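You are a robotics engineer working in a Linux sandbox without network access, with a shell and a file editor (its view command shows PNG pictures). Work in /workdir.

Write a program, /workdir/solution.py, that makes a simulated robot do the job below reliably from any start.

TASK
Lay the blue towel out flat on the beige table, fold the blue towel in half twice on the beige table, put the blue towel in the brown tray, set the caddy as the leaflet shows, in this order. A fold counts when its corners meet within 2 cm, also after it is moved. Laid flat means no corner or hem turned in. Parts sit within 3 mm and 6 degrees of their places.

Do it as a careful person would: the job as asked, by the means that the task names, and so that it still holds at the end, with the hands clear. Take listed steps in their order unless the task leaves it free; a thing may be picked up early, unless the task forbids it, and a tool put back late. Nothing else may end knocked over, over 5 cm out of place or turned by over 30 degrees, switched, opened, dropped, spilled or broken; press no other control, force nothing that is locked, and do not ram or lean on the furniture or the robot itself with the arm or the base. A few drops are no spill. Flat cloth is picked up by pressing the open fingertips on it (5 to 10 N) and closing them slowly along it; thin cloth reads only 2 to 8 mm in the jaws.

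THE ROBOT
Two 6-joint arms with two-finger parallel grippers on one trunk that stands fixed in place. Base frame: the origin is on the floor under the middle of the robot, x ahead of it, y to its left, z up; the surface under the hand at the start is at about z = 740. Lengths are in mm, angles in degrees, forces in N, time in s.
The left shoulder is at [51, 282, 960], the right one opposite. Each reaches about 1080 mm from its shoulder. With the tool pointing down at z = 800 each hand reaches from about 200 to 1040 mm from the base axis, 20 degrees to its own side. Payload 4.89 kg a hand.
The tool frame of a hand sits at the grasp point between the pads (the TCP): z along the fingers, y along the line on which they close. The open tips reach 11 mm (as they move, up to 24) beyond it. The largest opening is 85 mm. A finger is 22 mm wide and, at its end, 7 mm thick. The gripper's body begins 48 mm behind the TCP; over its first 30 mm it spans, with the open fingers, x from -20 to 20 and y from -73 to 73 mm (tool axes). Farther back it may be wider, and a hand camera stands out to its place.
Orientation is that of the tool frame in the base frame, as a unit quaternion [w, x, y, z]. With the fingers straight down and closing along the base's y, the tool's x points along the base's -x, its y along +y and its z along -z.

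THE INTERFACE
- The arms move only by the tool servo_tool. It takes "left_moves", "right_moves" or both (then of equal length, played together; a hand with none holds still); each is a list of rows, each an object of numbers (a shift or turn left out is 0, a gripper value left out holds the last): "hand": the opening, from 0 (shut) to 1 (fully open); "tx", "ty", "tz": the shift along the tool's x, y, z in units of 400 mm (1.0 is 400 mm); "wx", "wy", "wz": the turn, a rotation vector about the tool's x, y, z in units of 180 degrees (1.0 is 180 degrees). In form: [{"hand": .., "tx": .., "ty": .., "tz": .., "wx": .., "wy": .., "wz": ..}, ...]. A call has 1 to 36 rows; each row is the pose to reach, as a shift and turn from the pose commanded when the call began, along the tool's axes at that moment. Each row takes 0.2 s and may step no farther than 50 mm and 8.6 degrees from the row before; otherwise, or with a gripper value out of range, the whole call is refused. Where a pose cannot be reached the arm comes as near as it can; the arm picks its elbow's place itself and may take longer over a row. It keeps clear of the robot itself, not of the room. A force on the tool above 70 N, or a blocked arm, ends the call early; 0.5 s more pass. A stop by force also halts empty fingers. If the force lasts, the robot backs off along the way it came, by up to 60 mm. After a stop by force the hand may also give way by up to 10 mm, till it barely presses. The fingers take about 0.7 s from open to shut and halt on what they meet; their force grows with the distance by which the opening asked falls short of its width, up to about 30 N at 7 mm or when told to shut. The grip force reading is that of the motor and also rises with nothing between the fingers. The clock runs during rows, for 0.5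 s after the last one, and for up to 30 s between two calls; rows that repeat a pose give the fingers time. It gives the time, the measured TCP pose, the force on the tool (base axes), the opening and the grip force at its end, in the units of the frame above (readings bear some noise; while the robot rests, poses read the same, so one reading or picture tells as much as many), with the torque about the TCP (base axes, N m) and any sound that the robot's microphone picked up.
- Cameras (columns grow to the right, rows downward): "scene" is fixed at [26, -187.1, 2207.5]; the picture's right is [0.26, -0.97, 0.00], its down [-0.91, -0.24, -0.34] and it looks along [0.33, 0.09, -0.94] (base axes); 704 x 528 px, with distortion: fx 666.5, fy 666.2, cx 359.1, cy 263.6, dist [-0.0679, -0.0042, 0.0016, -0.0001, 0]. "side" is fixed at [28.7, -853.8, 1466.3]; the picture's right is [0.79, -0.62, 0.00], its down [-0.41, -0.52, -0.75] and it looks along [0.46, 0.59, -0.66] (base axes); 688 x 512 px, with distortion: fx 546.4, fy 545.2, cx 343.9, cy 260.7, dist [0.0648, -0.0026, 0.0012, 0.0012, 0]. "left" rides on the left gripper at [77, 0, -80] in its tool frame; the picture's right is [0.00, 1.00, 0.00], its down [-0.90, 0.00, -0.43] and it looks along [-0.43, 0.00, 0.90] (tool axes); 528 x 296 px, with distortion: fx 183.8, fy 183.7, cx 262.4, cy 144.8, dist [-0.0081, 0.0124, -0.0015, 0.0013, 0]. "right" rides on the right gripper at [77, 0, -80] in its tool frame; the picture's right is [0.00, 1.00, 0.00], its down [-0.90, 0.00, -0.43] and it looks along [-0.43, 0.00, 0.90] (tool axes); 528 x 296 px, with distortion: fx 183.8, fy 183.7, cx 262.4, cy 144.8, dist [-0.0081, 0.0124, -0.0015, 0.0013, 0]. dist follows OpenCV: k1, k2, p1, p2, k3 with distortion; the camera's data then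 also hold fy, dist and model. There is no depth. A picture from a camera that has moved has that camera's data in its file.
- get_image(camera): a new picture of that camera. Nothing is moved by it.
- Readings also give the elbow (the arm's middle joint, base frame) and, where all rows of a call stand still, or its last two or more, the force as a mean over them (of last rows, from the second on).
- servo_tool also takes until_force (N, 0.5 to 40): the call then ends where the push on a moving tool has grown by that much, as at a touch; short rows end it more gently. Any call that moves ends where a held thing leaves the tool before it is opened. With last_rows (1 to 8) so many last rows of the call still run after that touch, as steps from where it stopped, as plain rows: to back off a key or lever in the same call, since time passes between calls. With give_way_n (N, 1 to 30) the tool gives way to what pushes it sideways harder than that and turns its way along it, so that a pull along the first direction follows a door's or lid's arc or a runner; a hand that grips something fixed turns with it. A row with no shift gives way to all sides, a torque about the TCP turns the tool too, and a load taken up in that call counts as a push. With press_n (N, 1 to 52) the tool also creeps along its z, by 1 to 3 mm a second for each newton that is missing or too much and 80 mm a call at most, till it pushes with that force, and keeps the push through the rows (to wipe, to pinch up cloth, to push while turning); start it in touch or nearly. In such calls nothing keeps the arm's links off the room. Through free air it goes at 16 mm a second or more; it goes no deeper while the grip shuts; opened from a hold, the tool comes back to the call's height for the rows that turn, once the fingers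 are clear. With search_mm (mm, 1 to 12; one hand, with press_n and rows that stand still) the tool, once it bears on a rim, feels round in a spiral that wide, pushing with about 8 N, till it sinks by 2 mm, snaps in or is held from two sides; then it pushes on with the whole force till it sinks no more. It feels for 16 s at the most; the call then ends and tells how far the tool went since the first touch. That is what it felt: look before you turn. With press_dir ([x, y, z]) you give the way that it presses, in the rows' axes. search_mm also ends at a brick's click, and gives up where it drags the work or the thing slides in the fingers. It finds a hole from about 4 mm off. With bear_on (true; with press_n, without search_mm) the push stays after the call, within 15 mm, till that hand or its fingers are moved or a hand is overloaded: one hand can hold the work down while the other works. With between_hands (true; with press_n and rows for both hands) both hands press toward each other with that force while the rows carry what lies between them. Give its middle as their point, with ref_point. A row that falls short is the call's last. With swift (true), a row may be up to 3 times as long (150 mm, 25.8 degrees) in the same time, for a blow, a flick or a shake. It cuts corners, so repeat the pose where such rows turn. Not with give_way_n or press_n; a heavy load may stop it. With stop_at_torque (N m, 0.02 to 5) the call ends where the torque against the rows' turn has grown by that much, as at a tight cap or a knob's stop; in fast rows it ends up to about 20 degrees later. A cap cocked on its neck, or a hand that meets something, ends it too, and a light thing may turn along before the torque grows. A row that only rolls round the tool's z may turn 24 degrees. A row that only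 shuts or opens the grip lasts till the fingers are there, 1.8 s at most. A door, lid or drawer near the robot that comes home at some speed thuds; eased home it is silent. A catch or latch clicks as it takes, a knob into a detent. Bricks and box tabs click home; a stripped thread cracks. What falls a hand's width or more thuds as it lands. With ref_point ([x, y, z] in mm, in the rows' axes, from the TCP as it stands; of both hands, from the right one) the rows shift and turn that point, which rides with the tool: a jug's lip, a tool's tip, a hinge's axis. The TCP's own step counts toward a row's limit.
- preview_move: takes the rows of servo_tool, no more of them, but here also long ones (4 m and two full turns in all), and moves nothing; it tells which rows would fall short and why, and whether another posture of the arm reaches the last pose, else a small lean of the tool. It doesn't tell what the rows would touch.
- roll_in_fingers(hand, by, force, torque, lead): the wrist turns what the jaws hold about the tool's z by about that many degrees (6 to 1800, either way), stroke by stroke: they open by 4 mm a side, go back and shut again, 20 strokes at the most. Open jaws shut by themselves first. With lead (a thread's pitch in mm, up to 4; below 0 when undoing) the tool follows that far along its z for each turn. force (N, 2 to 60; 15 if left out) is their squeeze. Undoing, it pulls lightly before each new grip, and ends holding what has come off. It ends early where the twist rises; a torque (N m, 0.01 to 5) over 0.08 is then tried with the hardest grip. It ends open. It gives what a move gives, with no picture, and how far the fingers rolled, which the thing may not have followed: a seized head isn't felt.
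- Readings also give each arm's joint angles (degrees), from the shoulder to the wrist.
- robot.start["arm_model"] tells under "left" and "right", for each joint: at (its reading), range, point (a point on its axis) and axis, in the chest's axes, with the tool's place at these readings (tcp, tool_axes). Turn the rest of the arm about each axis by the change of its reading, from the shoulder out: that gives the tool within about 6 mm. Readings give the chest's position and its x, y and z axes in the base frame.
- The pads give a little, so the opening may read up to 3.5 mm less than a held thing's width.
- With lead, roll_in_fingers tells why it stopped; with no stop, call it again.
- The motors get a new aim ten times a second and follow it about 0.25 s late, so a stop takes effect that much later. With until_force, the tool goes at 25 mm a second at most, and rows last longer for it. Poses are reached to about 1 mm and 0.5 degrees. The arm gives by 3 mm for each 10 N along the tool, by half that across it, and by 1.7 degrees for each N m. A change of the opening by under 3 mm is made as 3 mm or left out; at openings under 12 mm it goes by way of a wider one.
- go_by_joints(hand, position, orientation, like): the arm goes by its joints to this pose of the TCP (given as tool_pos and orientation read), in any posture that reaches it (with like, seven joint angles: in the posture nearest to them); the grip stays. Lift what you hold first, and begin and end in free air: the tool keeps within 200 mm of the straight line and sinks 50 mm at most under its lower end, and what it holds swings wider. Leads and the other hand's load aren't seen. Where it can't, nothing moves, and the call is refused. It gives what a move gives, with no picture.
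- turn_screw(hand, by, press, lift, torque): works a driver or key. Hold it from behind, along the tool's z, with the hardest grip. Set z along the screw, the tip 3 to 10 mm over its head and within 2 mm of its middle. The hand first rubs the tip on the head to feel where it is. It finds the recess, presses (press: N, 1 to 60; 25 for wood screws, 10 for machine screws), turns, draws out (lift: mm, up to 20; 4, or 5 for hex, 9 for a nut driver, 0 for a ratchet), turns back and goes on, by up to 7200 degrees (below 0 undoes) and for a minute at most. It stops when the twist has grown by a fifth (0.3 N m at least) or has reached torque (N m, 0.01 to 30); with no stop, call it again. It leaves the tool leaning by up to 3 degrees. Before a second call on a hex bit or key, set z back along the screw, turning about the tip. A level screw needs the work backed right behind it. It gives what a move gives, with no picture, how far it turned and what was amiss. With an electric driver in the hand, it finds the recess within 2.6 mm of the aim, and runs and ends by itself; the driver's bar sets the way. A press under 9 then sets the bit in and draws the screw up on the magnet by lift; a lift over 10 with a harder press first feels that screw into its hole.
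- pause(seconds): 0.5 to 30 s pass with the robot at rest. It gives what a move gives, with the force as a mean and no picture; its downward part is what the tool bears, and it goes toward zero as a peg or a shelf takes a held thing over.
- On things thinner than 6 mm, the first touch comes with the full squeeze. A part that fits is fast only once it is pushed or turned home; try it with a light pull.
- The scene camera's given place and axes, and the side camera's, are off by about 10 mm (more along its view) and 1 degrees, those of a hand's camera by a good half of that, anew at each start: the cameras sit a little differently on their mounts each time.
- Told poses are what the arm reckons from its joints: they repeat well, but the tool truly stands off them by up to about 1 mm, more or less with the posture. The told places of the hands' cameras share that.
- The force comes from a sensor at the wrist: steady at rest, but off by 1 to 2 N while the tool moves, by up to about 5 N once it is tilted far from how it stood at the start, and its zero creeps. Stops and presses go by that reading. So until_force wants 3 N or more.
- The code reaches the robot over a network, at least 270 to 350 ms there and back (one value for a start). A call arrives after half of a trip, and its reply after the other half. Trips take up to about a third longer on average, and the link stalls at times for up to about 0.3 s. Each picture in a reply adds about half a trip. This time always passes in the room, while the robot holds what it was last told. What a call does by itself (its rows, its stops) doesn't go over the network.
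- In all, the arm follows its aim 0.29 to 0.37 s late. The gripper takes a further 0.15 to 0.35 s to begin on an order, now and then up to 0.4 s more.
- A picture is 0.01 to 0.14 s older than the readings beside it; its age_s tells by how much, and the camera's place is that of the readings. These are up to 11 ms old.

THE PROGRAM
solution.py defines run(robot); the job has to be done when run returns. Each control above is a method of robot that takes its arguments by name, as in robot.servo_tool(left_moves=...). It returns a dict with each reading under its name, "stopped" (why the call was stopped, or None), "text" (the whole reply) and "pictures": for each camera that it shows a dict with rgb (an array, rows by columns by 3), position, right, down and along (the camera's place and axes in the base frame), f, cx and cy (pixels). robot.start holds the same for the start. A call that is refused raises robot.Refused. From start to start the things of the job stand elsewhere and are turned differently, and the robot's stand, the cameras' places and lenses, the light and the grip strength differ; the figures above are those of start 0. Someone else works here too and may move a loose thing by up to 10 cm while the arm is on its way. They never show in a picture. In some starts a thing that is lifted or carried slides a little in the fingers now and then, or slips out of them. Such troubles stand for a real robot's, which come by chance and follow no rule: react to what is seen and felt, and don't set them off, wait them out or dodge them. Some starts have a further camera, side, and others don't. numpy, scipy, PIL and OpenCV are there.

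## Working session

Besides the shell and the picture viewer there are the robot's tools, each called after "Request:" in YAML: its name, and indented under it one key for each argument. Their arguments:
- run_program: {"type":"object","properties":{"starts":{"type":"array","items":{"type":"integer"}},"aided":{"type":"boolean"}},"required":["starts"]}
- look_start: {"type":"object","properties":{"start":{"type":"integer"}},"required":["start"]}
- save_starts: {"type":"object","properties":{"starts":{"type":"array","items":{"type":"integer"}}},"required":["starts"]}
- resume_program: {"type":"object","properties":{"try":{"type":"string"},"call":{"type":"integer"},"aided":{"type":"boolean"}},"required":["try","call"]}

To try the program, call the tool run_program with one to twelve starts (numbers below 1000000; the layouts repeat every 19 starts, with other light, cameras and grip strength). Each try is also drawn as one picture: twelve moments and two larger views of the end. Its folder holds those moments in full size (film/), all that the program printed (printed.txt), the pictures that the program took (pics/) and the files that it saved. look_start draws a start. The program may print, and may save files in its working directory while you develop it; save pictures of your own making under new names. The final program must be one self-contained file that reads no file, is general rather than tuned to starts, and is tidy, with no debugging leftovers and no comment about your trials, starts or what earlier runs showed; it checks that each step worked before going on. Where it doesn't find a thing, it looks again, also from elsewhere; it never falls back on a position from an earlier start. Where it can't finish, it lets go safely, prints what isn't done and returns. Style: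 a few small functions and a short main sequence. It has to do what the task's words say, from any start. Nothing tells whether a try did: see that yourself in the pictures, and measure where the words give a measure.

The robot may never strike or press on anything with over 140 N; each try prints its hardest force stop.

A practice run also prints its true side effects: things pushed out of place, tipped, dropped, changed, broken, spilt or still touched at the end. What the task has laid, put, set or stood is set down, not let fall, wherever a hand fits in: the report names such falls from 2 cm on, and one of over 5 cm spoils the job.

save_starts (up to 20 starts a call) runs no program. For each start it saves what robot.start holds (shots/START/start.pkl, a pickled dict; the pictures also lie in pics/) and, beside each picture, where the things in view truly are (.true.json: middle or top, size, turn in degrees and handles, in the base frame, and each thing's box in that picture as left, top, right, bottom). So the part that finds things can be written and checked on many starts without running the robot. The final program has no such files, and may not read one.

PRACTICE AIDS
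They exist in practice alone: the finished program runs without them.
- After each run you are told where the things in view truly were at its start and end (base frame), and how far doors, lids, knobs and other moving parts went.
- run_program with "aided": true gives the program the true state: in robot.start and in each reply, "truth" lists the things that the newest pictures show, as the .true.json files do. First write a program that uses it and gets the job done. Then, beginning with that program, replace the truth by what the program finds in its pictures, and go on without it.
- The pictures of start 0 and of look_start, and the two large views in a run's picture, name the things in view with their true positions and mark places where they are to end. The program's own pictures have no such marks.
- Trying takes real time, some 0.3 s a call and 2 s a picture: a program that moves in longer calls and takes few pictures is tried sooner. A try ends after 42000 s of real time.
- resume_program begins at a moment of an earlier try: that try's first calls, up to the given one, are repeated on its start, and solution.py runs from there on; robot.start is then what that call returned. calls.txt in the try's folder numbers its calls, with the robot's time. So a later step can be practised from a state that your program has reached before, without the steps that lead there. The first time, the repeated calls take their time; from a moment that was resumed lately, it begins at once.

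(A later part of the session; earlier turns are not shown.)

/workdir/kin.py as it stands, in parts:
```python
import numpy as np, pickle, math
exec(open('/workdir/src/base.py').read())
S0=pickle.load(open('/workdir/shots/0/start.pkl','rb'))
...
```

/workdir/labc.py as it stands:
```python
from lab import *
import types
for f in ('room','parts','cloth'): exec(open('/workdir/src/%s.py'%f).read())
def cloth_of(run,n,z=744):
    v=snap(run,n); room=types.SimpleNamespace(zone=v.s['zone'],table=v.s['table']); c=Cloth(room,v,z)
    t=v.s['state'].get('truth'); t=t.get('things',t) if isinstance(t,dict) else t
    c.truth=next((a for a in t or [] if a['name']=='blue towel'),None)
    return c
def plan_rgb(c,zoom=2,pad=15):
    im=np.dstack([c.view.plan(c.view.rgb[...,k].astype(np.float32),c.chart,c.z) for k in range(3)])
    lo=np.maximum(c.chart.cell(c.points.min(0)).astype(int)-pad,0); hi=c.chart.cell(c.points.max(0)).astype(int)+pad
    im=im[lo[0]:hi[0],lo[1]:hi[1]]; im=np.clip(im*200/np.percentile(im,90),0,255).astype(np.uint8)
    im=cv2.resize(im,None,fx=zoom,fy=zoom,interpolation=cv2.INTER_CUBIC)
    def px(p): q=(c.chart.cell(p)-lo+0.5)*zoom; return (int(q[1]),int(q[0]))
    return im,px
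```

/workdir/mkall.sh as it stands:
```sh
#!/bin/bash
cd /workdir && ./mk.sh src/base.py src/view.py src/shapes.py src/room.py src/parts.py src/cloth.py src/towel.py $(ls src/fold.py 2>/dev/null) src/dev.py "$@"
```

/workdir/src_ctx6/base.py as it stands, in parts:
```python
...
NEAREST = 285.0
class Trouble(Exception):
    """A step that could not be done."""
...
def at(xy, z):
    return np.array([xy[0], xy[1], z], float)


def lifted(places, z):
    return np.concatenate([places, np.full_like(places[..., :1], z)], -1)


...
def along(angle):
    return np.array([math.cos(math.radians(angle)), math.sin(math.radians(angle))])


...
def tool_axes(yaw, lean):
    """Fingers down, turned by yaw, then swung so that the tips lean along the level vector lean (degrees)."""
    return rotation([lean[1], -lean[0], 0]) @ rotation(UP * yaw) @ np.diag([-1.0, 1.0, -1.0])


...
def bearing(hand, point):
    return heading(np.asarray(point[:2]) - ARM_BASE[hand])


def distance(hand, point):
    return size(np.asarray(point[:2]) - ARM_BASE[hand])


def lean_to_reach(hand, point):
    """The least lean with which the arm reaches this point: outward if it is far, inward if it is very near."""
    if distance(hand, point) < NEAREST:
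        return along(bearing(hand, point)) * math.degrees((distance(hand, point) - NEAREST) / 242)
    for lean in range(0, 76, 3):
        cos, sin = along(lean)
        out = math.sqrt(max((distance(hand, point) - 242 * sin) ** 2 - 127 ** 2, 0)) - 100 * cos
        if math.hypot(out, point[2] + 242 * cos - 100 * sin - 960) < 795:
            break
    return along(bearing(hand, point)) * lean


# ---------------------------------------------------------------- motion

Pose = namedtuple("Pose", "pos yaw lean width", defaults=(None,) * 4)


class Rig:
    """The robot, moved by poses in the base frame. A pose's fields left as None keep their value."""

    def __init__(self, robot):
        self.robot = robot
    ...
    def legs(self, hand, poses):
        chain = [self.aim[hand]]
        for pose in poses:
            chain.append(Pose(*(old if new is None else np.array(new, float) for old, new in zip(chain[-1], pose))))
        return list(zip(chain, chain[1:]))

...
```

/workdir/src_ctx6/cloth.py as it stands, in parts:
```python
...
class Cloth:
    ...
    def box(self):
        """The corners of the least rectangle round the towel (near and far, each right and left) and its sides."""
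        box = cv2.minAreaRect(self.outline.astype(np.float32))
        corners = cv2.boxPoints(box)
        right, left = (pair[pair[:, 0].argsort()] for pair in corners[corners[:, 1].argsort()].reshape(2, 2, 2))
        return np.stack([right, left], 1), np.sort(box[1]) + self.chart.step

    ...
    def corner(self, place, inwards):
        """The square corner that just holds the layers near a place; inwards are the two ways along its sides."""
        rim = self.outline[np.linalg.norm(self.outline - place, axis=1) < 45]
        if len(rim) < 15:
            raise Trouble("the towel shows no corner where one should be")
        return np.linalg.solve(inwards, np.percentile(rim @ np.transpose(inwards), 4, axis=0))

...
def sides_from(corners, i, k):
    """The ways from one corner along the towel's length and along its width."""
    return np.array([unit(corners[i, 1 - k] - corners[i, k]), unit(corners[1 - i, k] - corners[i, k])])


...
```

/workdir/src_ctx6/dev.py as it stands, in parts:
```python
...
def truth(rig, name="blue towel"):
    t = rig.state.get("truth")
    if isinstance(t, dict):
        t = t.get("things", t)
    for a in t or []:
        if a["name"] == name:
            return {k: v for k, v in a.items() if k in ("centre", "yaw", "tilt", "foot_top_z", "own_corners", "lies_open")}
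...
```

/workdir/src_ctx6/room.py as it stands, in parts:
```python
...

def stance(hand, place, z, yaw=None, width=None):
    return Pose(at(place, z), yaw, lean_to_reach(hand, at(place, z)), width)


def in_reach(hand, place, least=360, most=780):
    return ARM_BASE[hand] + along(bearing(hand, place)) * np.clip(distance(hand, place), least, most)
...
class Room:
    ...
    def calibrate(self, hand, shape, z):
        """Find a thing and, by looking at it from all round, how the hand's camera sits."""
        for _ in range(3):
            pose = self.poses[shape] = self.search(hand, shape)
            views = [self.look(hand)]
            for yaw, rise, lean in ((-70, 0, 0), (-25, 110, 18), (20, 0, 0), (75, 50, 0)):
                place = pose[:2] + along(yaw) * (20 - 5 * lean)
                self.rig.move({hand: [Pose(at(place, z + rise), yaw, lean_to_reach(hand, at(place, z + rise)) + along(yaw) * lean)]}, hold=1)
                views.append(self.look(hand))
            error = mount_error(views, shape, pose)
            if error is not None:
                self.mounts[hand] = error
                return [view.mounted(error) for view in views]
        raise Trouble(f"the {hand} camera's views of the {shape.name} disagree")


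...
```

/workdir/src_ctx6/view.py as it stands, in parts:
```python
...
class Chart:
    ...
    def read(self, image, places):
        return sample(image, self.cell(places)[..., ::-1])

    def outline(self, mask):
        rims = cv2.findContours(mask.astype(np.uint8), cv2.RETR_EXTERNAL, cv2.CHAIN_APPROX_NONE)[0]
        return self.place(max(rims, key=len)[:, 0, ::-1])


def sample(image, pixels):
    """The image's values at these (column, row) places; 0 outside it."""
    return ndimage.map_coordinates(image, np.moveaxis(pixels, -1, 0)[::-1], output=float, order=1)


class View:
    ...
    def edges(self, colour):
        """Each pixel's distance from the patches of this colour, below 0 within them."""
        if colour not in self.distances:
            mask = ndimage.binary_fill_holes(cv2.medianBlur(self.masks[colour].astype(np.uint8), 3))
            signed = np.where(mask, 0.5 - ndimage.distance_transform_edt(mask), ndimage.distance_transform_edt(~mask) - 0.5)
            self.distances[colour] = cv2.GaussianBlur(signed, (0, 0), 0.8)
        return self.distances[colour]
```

View /workdir/v/b.png

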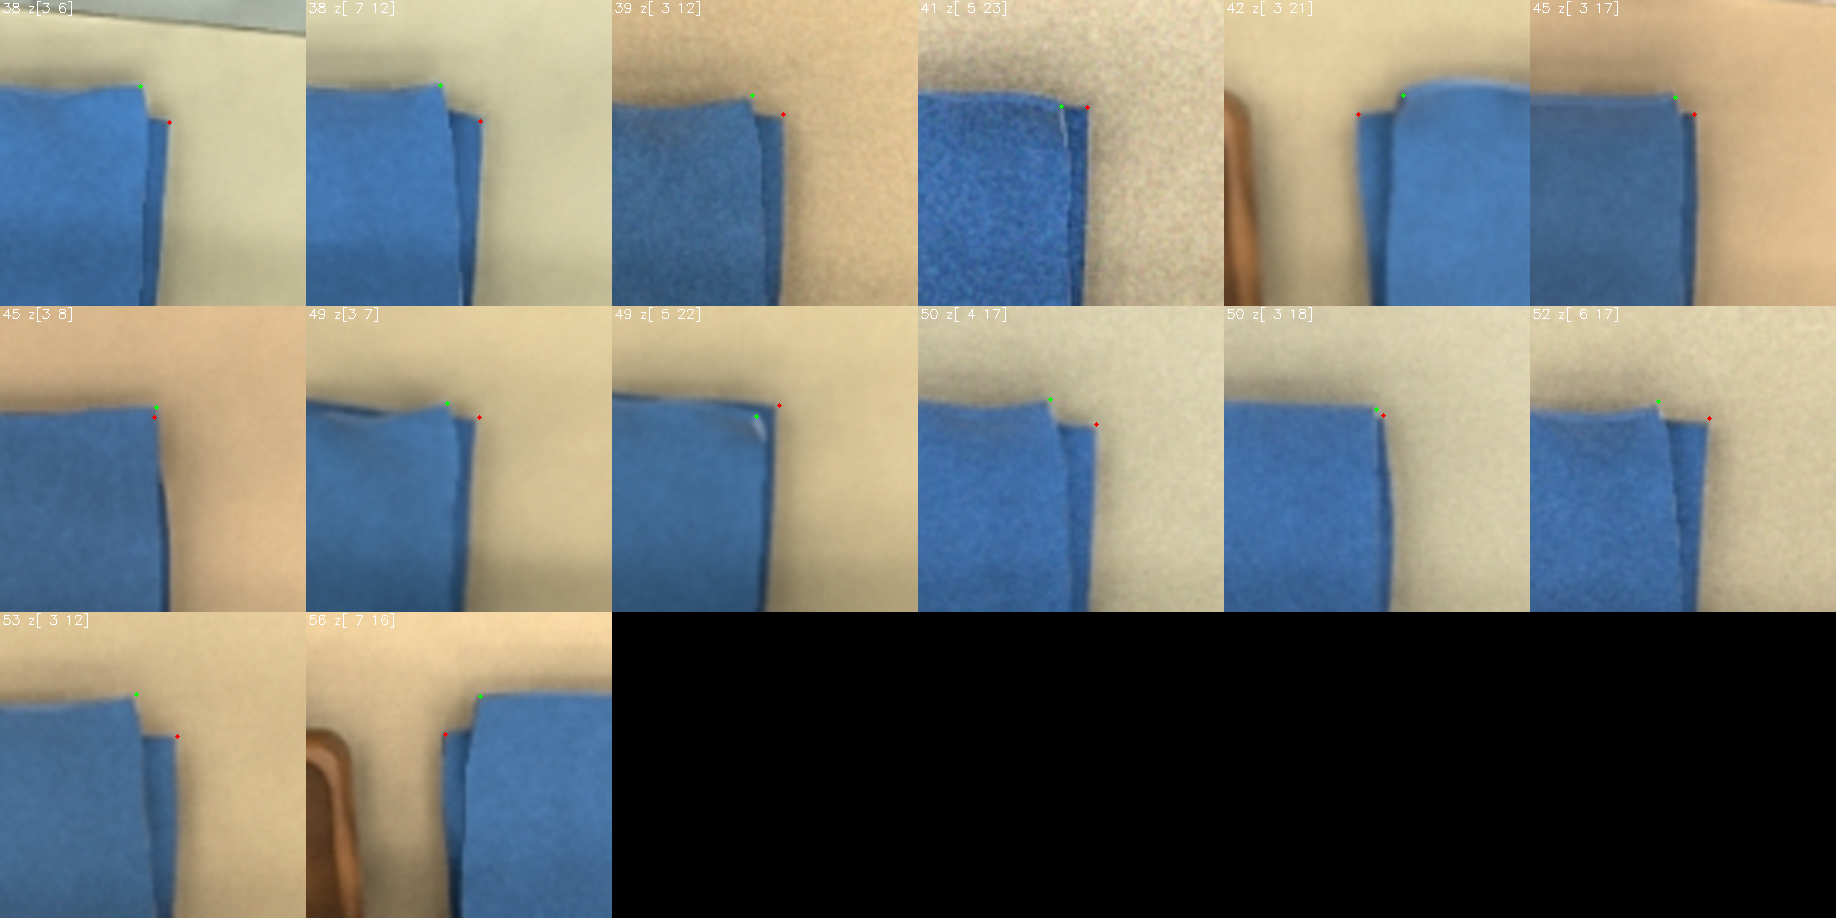

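View /workdir/v/a.png

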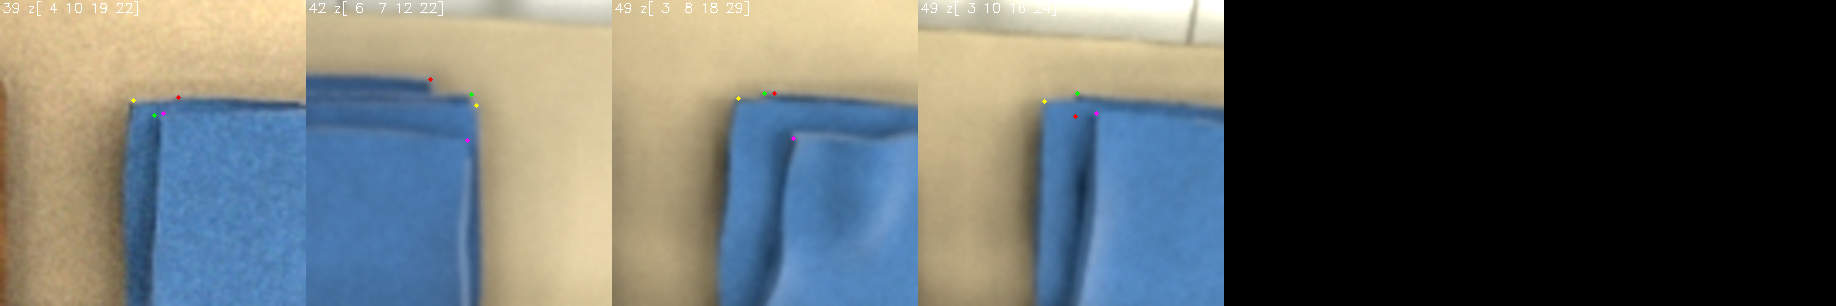

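```bash
cd /workdir; cp -r src src_ctx7; python3 - <<'EOF'
import re
def sub(f,a,b,n=1):
    s=open(f).read(); assert s.count(a)>=1,(f,a); open(f,'w').write(s.replace(a,b))
f='src/base.py'
s=open(f).read()
i=s.index('def lean_to_reach'); j=s.index('# ---------------------------------------------------------------- motion')
s=s[:i]+'''def reaches(hand, pos, lean):
    """Whether the wrist is then neither too near the arm's base nor too far from the shoulder."""
    wrist = pos - 242 * tool_axes(0, lean)[:, 2]
    cos, sin = along(lean @ along(bearing(hand, wrist)))
    out = math.sqrt(max(distance(hand, wrist) ** 2 - 127 ** 2, 0)) - 100 * cos
    return distance(hand, wrist) >= NEAREST - 3 and math.hypot(out, wrist[2] - 100 * sin - 960) < 795


def lean_to_reach(hand, pos, lean):
    """The lean nearest to the wished one with which the arm reaches this point."""
    leans = (lean + along(bearing(hand, pos)) * extra for extra in sorted(range(-45, 76), key=abs))
    return next((other for other in leans if reaches(hand, pos, other)), lean)


'''+s[j:]
s=s.replace('''            chain.append(Pose(*(old if new is None else np.array(new, float) for old, new in zip(chain[-1], pose))))
''','''            pose = Pose(*(old if new is None else np.array(new, float) for old, new in zip(chain[-1], pose)))
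            chain.append(pose._replace(lean=lean_to_reach(hand, pose.pos, pose.lean)))
''')
s=s.replace('''Pose = namedtuple("Pose", "pos yaw lean width", defaults=(None,) * 4)

''','''Pose = namedtuple("Pose", "pos yaw lean width", defaults=(None,) * 4)


def upright(place, z, yaw=None, width=None):
    return Pose(at(place, z), yaw, np.zeros(2), width)

''')
open(f,'w').write(s)
sub('src/room.py','''def stance(hand, place, z, yaw=None, width=None):
    return Pose(at(place, z), yaw, lean_to_reach(hand, at(place, z)), width)


''','')
sub('src/room.py','lean_to_reach(hand, at(place, z + rise)) + along(yaw) * lean','along(yaw) * lean')
for f in ('room','towel','fold'):
    p='src/%s.py'%f; s=open(p).read(); open(p,'w').write(s.replace('stance(hand, ','upright(').replace('diupright(','distance(hand, '))
EOF
grep -n "upright\|distance(" src/room.py src/towel.py src/fold.py src/parts.py | cut -c1-170
```

```text
src/room.py:11:    return ARM_BASE[hand] + along(bearing(hand, place)) * np.clip(distance(hand, place), least, most)
src/room.py:40:        path += [upright(place, max(z, TRAVEL_Z), yaw, width)] + [upright(place, z)] * int(z < TRAVEL_Z)
src/room.py:48:        return min(HANDS, key=lambda hand: max(distance(hand, place) for place in places))
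src/room.py:114:    room.rig.move({hand: [Pose(at(room.rig.aim[hand].pos, 1100)), upright(room.post(hand), 1100)] for hand in HANDS})
src/towel.py:33:    return min(clearance(room, finger) for finger in fingers) > 13 and NEAREST - 30 < distance(hand, fingers.mean(0)) < 940
src/towel.py:88:    rig.move({hand: [upright(rig.aim[hand].pos[:2] + way * 40, rig.aim[hand].pos[2] + rise) for rise in (12, 90)]
src/towel.py:95:    lane = [upright(in_reach(hand, room.zone + (-45, SIDE[hand] * y), 300, 960), z, 0) for y, z in way]
src/towel.py:96:    haul(room.rig, {hand: [upright(here, max(here[2], 900)), *lane]}, speed=180)
src/towel.py:121:    return {hand: [upright(middle + (x, SIDE[hand] * span / 2), z, yaws[hand]) for x, z in way] for hand in HANDS}
src/towel.py:127:    haul(rig, {hand: [upright(rig.aim[hand].pos, max(rig.aim[hand].pos[2], 850))] for hand in HANDS})
src/fold.py:140:    haul(rig, {hand: [*(upright(start + inward * run, z) for run, z in ((10, 850), (60, 940), (120, 1010))),
src/fold.py:141:                      upright(end - way * 180, 1010, rig.aim[hand].yaw + turn)]}, hold=2)
src/fold.py:143:    haul(rig, {hand: [upright(end - way * run, z) for run, z in ((175, 955), (140, 925), (35, 845))]}, speed=100)
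src/parts.py:85:        if not any(shift) or over_table and via[1] > min(start[1], end[1]) and 330 < distance("left", via) < 880:
```

```bash
cd /workdir; cat > t2.py <<'EOF'
import re,glob,numpy as np
for lay in '12':
  E=[]
  for d in sorted(glob.glob('runs/027*')):
    for l in open(d+'/log.txt'):
        m=re.match(r'SHORT %s (\w+) corner \[(.*?)\] end \[(.*?)\] length (\S+) (.*)'%lay,l)
        if not m: continue
        c=np.array(m[2].split(),float); C=np.array(re.findall(r'\((-?\d+),(-?\d+),(-?\d+)\)',m[5]),float)
        C=C[np.linalg.norm(C[:,:2]-c,axis=1)<90]; C=C[C[:,2].argsort()]
        E.append(f"{d[-2:]}{m[1][0]} "+" ".join("(%d,%d,%d)"%(*(p[:2]-c),p[2]-740) for p in C))
  print(lay); print(" | ".join(E[:34]))
EOF
python3 t2.py; python3 show.py '027_start39' left,right shortfall 4 460
```

```text
1
38l (1,2,3) (38,-25,48) | 38r (3,-1,3) (52,-10,23) | 38l (3,1,12) (36,-11,28) | 38r (3,-1,7) (44,-7,26) | 39l (2,1,6) (43,-20,37) | 39r (3,0,12) (46,-13,21) | 41l (3,1,9) (34,-12,25) | 41r (3,-2,3) (39,-8,51) | 41l (4,0,8) (42,-11,25) | 41r (3,-2,3) (53,-7,50) | 42l (4,0,10) (42,11,25) | 42r (2,0,3) (31,23,30) | 42l (4,0,10) (50,13,25) | 42r (3,0,3) (40,22,29) | 45l (3,0,3) (36,-11,26) | 45r (3,0,5) (60,-6,19) | 45l (4,0,3) (46,-10,26) | 45r (3,0,5) (63,-6,18) | 45l (3,0,3) (46,-8,26) | 45r (3,0,5) (63,-5,19) | 45l (4,0,3) (45,-6,26) | 45r (3,0,5) (60,-4,18) | 45l (1,0,3) (41,-6,47) | 45r (4,-1,11) (53,-15,22) | 45l (1,0,3) (40,-3,48) | 45r (3,-1,11) (51,-12,23) | 45l (2,0,3) (40,-1,47) | 45r (3,-1,11) (51,-11,23) | 45l (2,0,3) (43,0,48) | 45r (3,-1,11) (51,-10,22) | 45l (2,0,3) (44,0,47) | 45r (2,0,11) (49,-10,23) | 49l (1,0,3) (40,-28,40) | 49r (2,0,3) (40,-8,28)
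2
38r (-1,11,3) (0,4,13) (8,66,47) (0,61,59) | 38r (-2,16,4) (2,7,22) (22,71,31) (7,47,68) | 39r (-1,11,11) (6,2,19) (9,68,44) (1,32,54) | 39r (-1,10,11) (5,0,19) (8,51,44) (0,17,53) | 39r (-1,8,11) (6,0,19) (7,42,44) (-1,7,54) | 41r (5,9,3) (0,5,8) (17,72,32) (12,49,71) | 42l (0,-2,9) (-3,-15,10) (4,-25,37) (18,-69,40) | 42l (0,-2,8) (-3,-16,9) (8,-10,37) (22,-54,41) | 42l (0,-1,8) (-3,-15,9) (8,-2,36) (21,-46,41) | 45r (0,5,4) (1,1,20) (6,54,43) (-1,21,52) | 45r (0,5,4) (1,0,18) (9,46,43) (1,11,50) | 45r (0,4,4) (1,0,17) (9,45,43) (1,9,49) | 45r (1,4,4) (2,0,16) (9,47,44) (2,9,48) | 45r (0,4,4) (1,-1,16) (9,37,43) (1,1,48) | 45r (0,10,7) (5,2,16) (22,50,46) (15,54,57) | 45r (0,7,7) (5,0,17) (18,35,48) (9,35,59) | 45r (0,7,7) (5,0,16) (14,34,36) (8,36,55) | 45r (0,7,7) (6,0,16) (13,37,38) (8,39,53) | 45r (0,7,7) (6,0,16) (13,37,41) (7,40,52) | 49r (-1,5,3) (-1,1,8) (19,57,40) (16,55,57) | 49r (0,5,3) (0,1,8) (10,49,36) (6,53,51) | 49r (0,4,3) (0,0,8) (10,44,30) (6,45,50) | 49r (0,4,3) (0,0,8) (14,44,39) (6,36,51) | 49r (0,3,3) (0,0,8) (16,44,44) (7,36,53) | 49r (5,4,3) (-1,2,15) (21,61,43) (19,47,59) | 49r (4,3,3) (-3,1,15) (9,52,43) (6,33,59) | 49r (4,2,3) (-2,1,15) (9,50,40) (6,30,58) | 49r (5,1,3) (-3,0,15) (9,49,40) (7,30,59) | 49r (5,1,3) (-2,0,15) (9,52,39) (7,32,59) | 50r (-3,18,3) (-1,5,12) (20,75,31) (3,54,63) | 50r (6,11,3) (-1,0,10) (18,63,44) (23,48,65) | 50r (5,10,3) (0,0,10) (11,46,40) (14,33,63) | 50r (5,9,3) (0,-1,12) (6,41,36) (11,31,62) | 50r (6,10,3) (0,0,12) (7,40,38) (11,29,63)
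```

View /workdir/v/a.png

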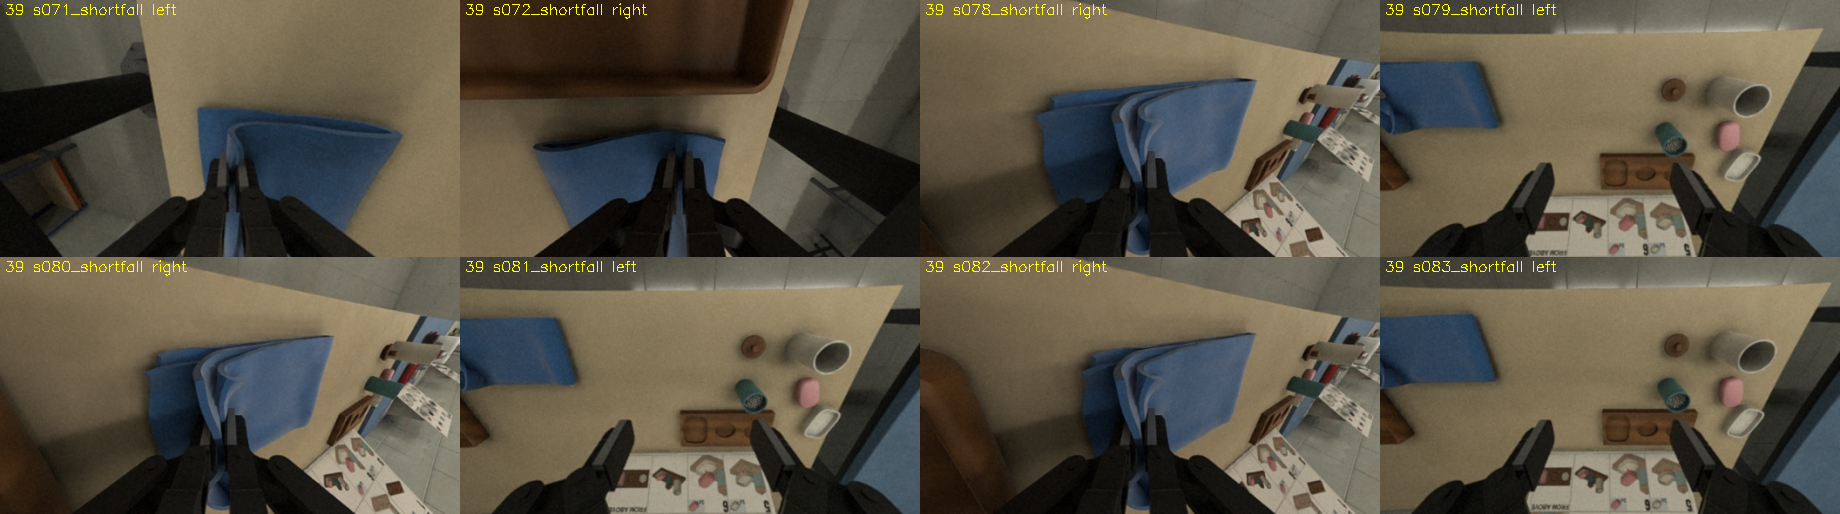

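```bash
cd /workdir; cat > src/top.py <<'EOF'
def hem_depth(view, place, inward, side, z):
    """How far inward of a place the top layer's hem passes. It shows as the innermost sharp step to darker cloth."""
    depths, lanes, slopes = np.arange(34, -22, -0.5), np.linspace(5, 30, 14), np.linspace(-0.3, 0.3, 13)
    pixels = view.pixels(lifted(place + np.add.outer(depths, np.outer(slopes, lanes))[..., None] * inward + lanes[:, None] * side, z))
    light = np.log(sample(view.rgb[..., 2], pixels) + 2) - np.clip(sample(view.edges("blue"), pixels) + 0.5, 0, 1)
    sharp = 2 * ndimage.gaussian_filter1d(light, 6, 0, 1) - 2 * ndimage.gaussian_filter1d(light, 2, 0, 1)
    steps = np.clip(sharp, -0.05, 0.08).mean(2).max(1)
    hem_depth.steps = steps
    found = (steps == ndimage.maximum_filter1d(steps, 9)) & (steps > THR)
    if not found.any():
        raise Trouble("the towel's hem is not where it should be")
    return depths[found.argmax()]
THR = 0.012

def top_corner(view, place, inwards, z):
    """Where the top layer's two hems meet, near this corner of the towel's outline."""
    for inward, side in (inwards, inwards[::-1]) * 2:
        place = place + inward * hem_depth(view, place, inward, side, z)
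    return place
EOF
cat > t3.py <<'EOF'
import sys,re
from labc import *
exec(open('src/top.py').read())
ims=[]
for d in sorted(glob.glob('runs/027*')):
    run=d.split('/')[-1]; L=[l.split() for l in open(d+'/log.txt') if l.split()]; want=None
    for i,w in enumerate(L):
        if w[0]=='SHORT': want=w[1]
        if w[0]=='TROUBLE': want=None
        if w[0]=='LOOK' and w[2]=='pinch' and want:
            z=748 if want=='1' else 760; want=None
            try: c=cloth_of(run,int(w[1]),z)
            except IndexError: continue
            v=c.view; C=np.array(c.truth['own_corners'],float)
            C=C[np.linalg.norm((C-v.origin)[:,:2],axis=1)<150]; C=C[C[:,2].argsort()]
            B=c.box()[0]; i,k=np.unravel_index(np.linalg.norm(B-C[0,:2],axis=-1).argmin(),(2,2)); inw=sides_from(B,i,k)
            o=c.corner(B[i,k],inw); t=top_corner(v,o,inw,z+6)
            out=[]
            for a,b in (inw,inw[::-1]):
                hem_depth(v,t,a,b,z+6); s=hem_depth.steps; out.append((round(s[:58].max()*1000),round(s[62:74].max()*1000)))
            print(run[-2:],len(C),'outline',(inw@(C[:,:2]-o).T).T.round().tolist(),'top',(inw@(t-o)).round(1),'err',(inw@(t-C[-1,:2])).round(1),out)
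EOF
python3 t3.py
```

```text
38 2 outline [[0.0, 13.0], [12.0, 0.0]] top [ 8.5 -1. ] err [-3.6 -1. ] [(3, 48), (9, 80)]
38 2 outline [[1.0, 11.0], [17.0, -1.0]] top [15. -1.] err [-1.9  0.2] [(4, 56), (18, 80)]Traceback (most recent call last):
  File "/workdir/t3.py", line 20, in <module>
    hem_depth(v,t,a,b,z+6); s=hem_depth.steps; out.append((round(s[:58].max()*1000),round(s[62:74].max()*1000)))
    ~~~~~~~~~^^^^^^^^^^^^^
  File "<string>", line 11, in hem_depth
lab.Trouble: the towel's hem is not where it should be
```

```bash
cd /workdir; cat > t3.py <<'EOF'
import sys,re
from labc import *
exec(open('src/top.py').read())
def cases():
  for d in sorted(glob.glob('runs/027*')):
    run=d.split('/')[-1]; L=[l.split() for l in open(d+'/log.txt') if l.split()]; want=None
    for i,w in enumerate(L):
        if w[0]=='SHORT': want=w[1]
        if w[0]=='TROUBLE': want=None
        if w[0]=='LOOK' and w[2]=='pinch' and want:
            z=748 if want=='1' else 760; want=None
            try: c=cloth_of(run,int(w[1]),z)
            except IndexError: continue
            v=c.view; C=np.array(c.truth['own_corners'],float)
            C=C[np.linalg.norm((C-v.origin)[:,:2],axis=1)<150]; C=C[C[:,2].argsort()]
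            B=c.box()[0]; i,k=np.unravel_index(np.linalg.norm(B-C[0,:2],axis=-1).argmin(),(2,2)); inw=sides_from(B,i,k)
            yield run[-2:],v,C,inw,c.corner(B[i,k],inw),z+6
if __name__=='__main__':
  for run,v,C,inw,o,z in cases():
    try: t=top_corner(v,o,inw,z)
    except Trouble: t=o*np.nan
    out=[]
    for a,b in (inw,inw[::-1]):
        hem_depth(v,C[-1,:2],a,b,z); s=hem_depth.steps; out.append((round(s[:54].max()*1000),round(s[58:78].max()*1000)))
    print(run,len(C),'true',(inw@(C[:,:2]-o).T).T.round().astype(int).tolist(),'top',(inw@(t-o)).round(1),'err',(inw@(t-C[-1,:2])).round(1),out)
EOF
python3 t3.py
```

```text
38 2 true [[0, 13], [12, 0]] top [ 8.5 -1. ] err [-3.6 -1. ] [(2, 38), (12, 80)]
38 2 true [[1, 11], [17, -1]] top [15. -1.] err [-1.9  0.2] [(4, 56), (20, 80)]
39 2 true [[2, 2], [14, -4]] top [40.5  5. ] err [26.9  9.1] [(11, 44), (15, 80)]
39 4 true [[20, 0], [11, 6], [4, 0], [14, 4]] top [12.5  0. ] err [-1.  -3.9] [(6, 79), (6, 80)]
41 2 true [[3, 2], [13, 0]] top [10.  9.] err [-2.7  9.1] [(8, 47), (11, 80)]
42 2 true [[2, 9], [18, 2]] top [17.5 -0.5] err [-0.5 -2.2] [(3, 55), (4, 80)]
42 4 true [[19, 0], [5, 4], [3, 7], [5, 17]] top [ 2.  16.5] err [-2.8 -0.5] [(3, 80), (3, 30)]
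45 2 true [[3, 6], [9, -1]] top [4. 0.] err [-4.8  1. ] [(3, 69), (6, 80)]
45 2 true [[5, 3], [5, -1]] top [ 5.5 -1.5] err [ 0.8 -0.1] [(7, 80), (5, 80)]
49 2 true [[-2, 3], [10, -2]] top [ 9.5 -1.5] err [-0.6  0.5] [(3, 13), (28, 80)]
49 4 true [[17, 1], [13, 1], [3, 2], [22, 13]] top [23.5 20. ] err [1.3 7.3] [(14, 79), (10, 39)]
49 2 true [[1, 0], [9, 2]] top [ 3. -0.] err [-5.7 -2.1] [(4, 55), (4, 80)]
49 4 true [[14, 9], [13, 0], [1, 3], [19, 5]] top [18.5  0.5] err [-0.  -4.5] [(30, 75), (2, 80)]
50 2 true [[0, 6], [17, -3]] top [15.5 -0.5] err [-1.6  2.9] [(9, 41), (26, 80)]
50 2 true [[5, 2], [8, -2]] top [ 7.  -0.5] err [-0.5  1.4] [(3, 80), (4, 80)]
52 2 true [[-1, 1], [17, -5]] top [13.5 -1.5] err [-4.   3.3] [(10, 52), (39, 80)]
53 2 true [[0, 12], [16, -3]] top [14.5 -1.5] err [-1.2  1.1] [(6, 48), (11, 80)]
56 2 true [[2, 15], [15, 0]] top [13.5  1. ] err [-1.2  1. ] [(4, 74), (4, 80)]
```

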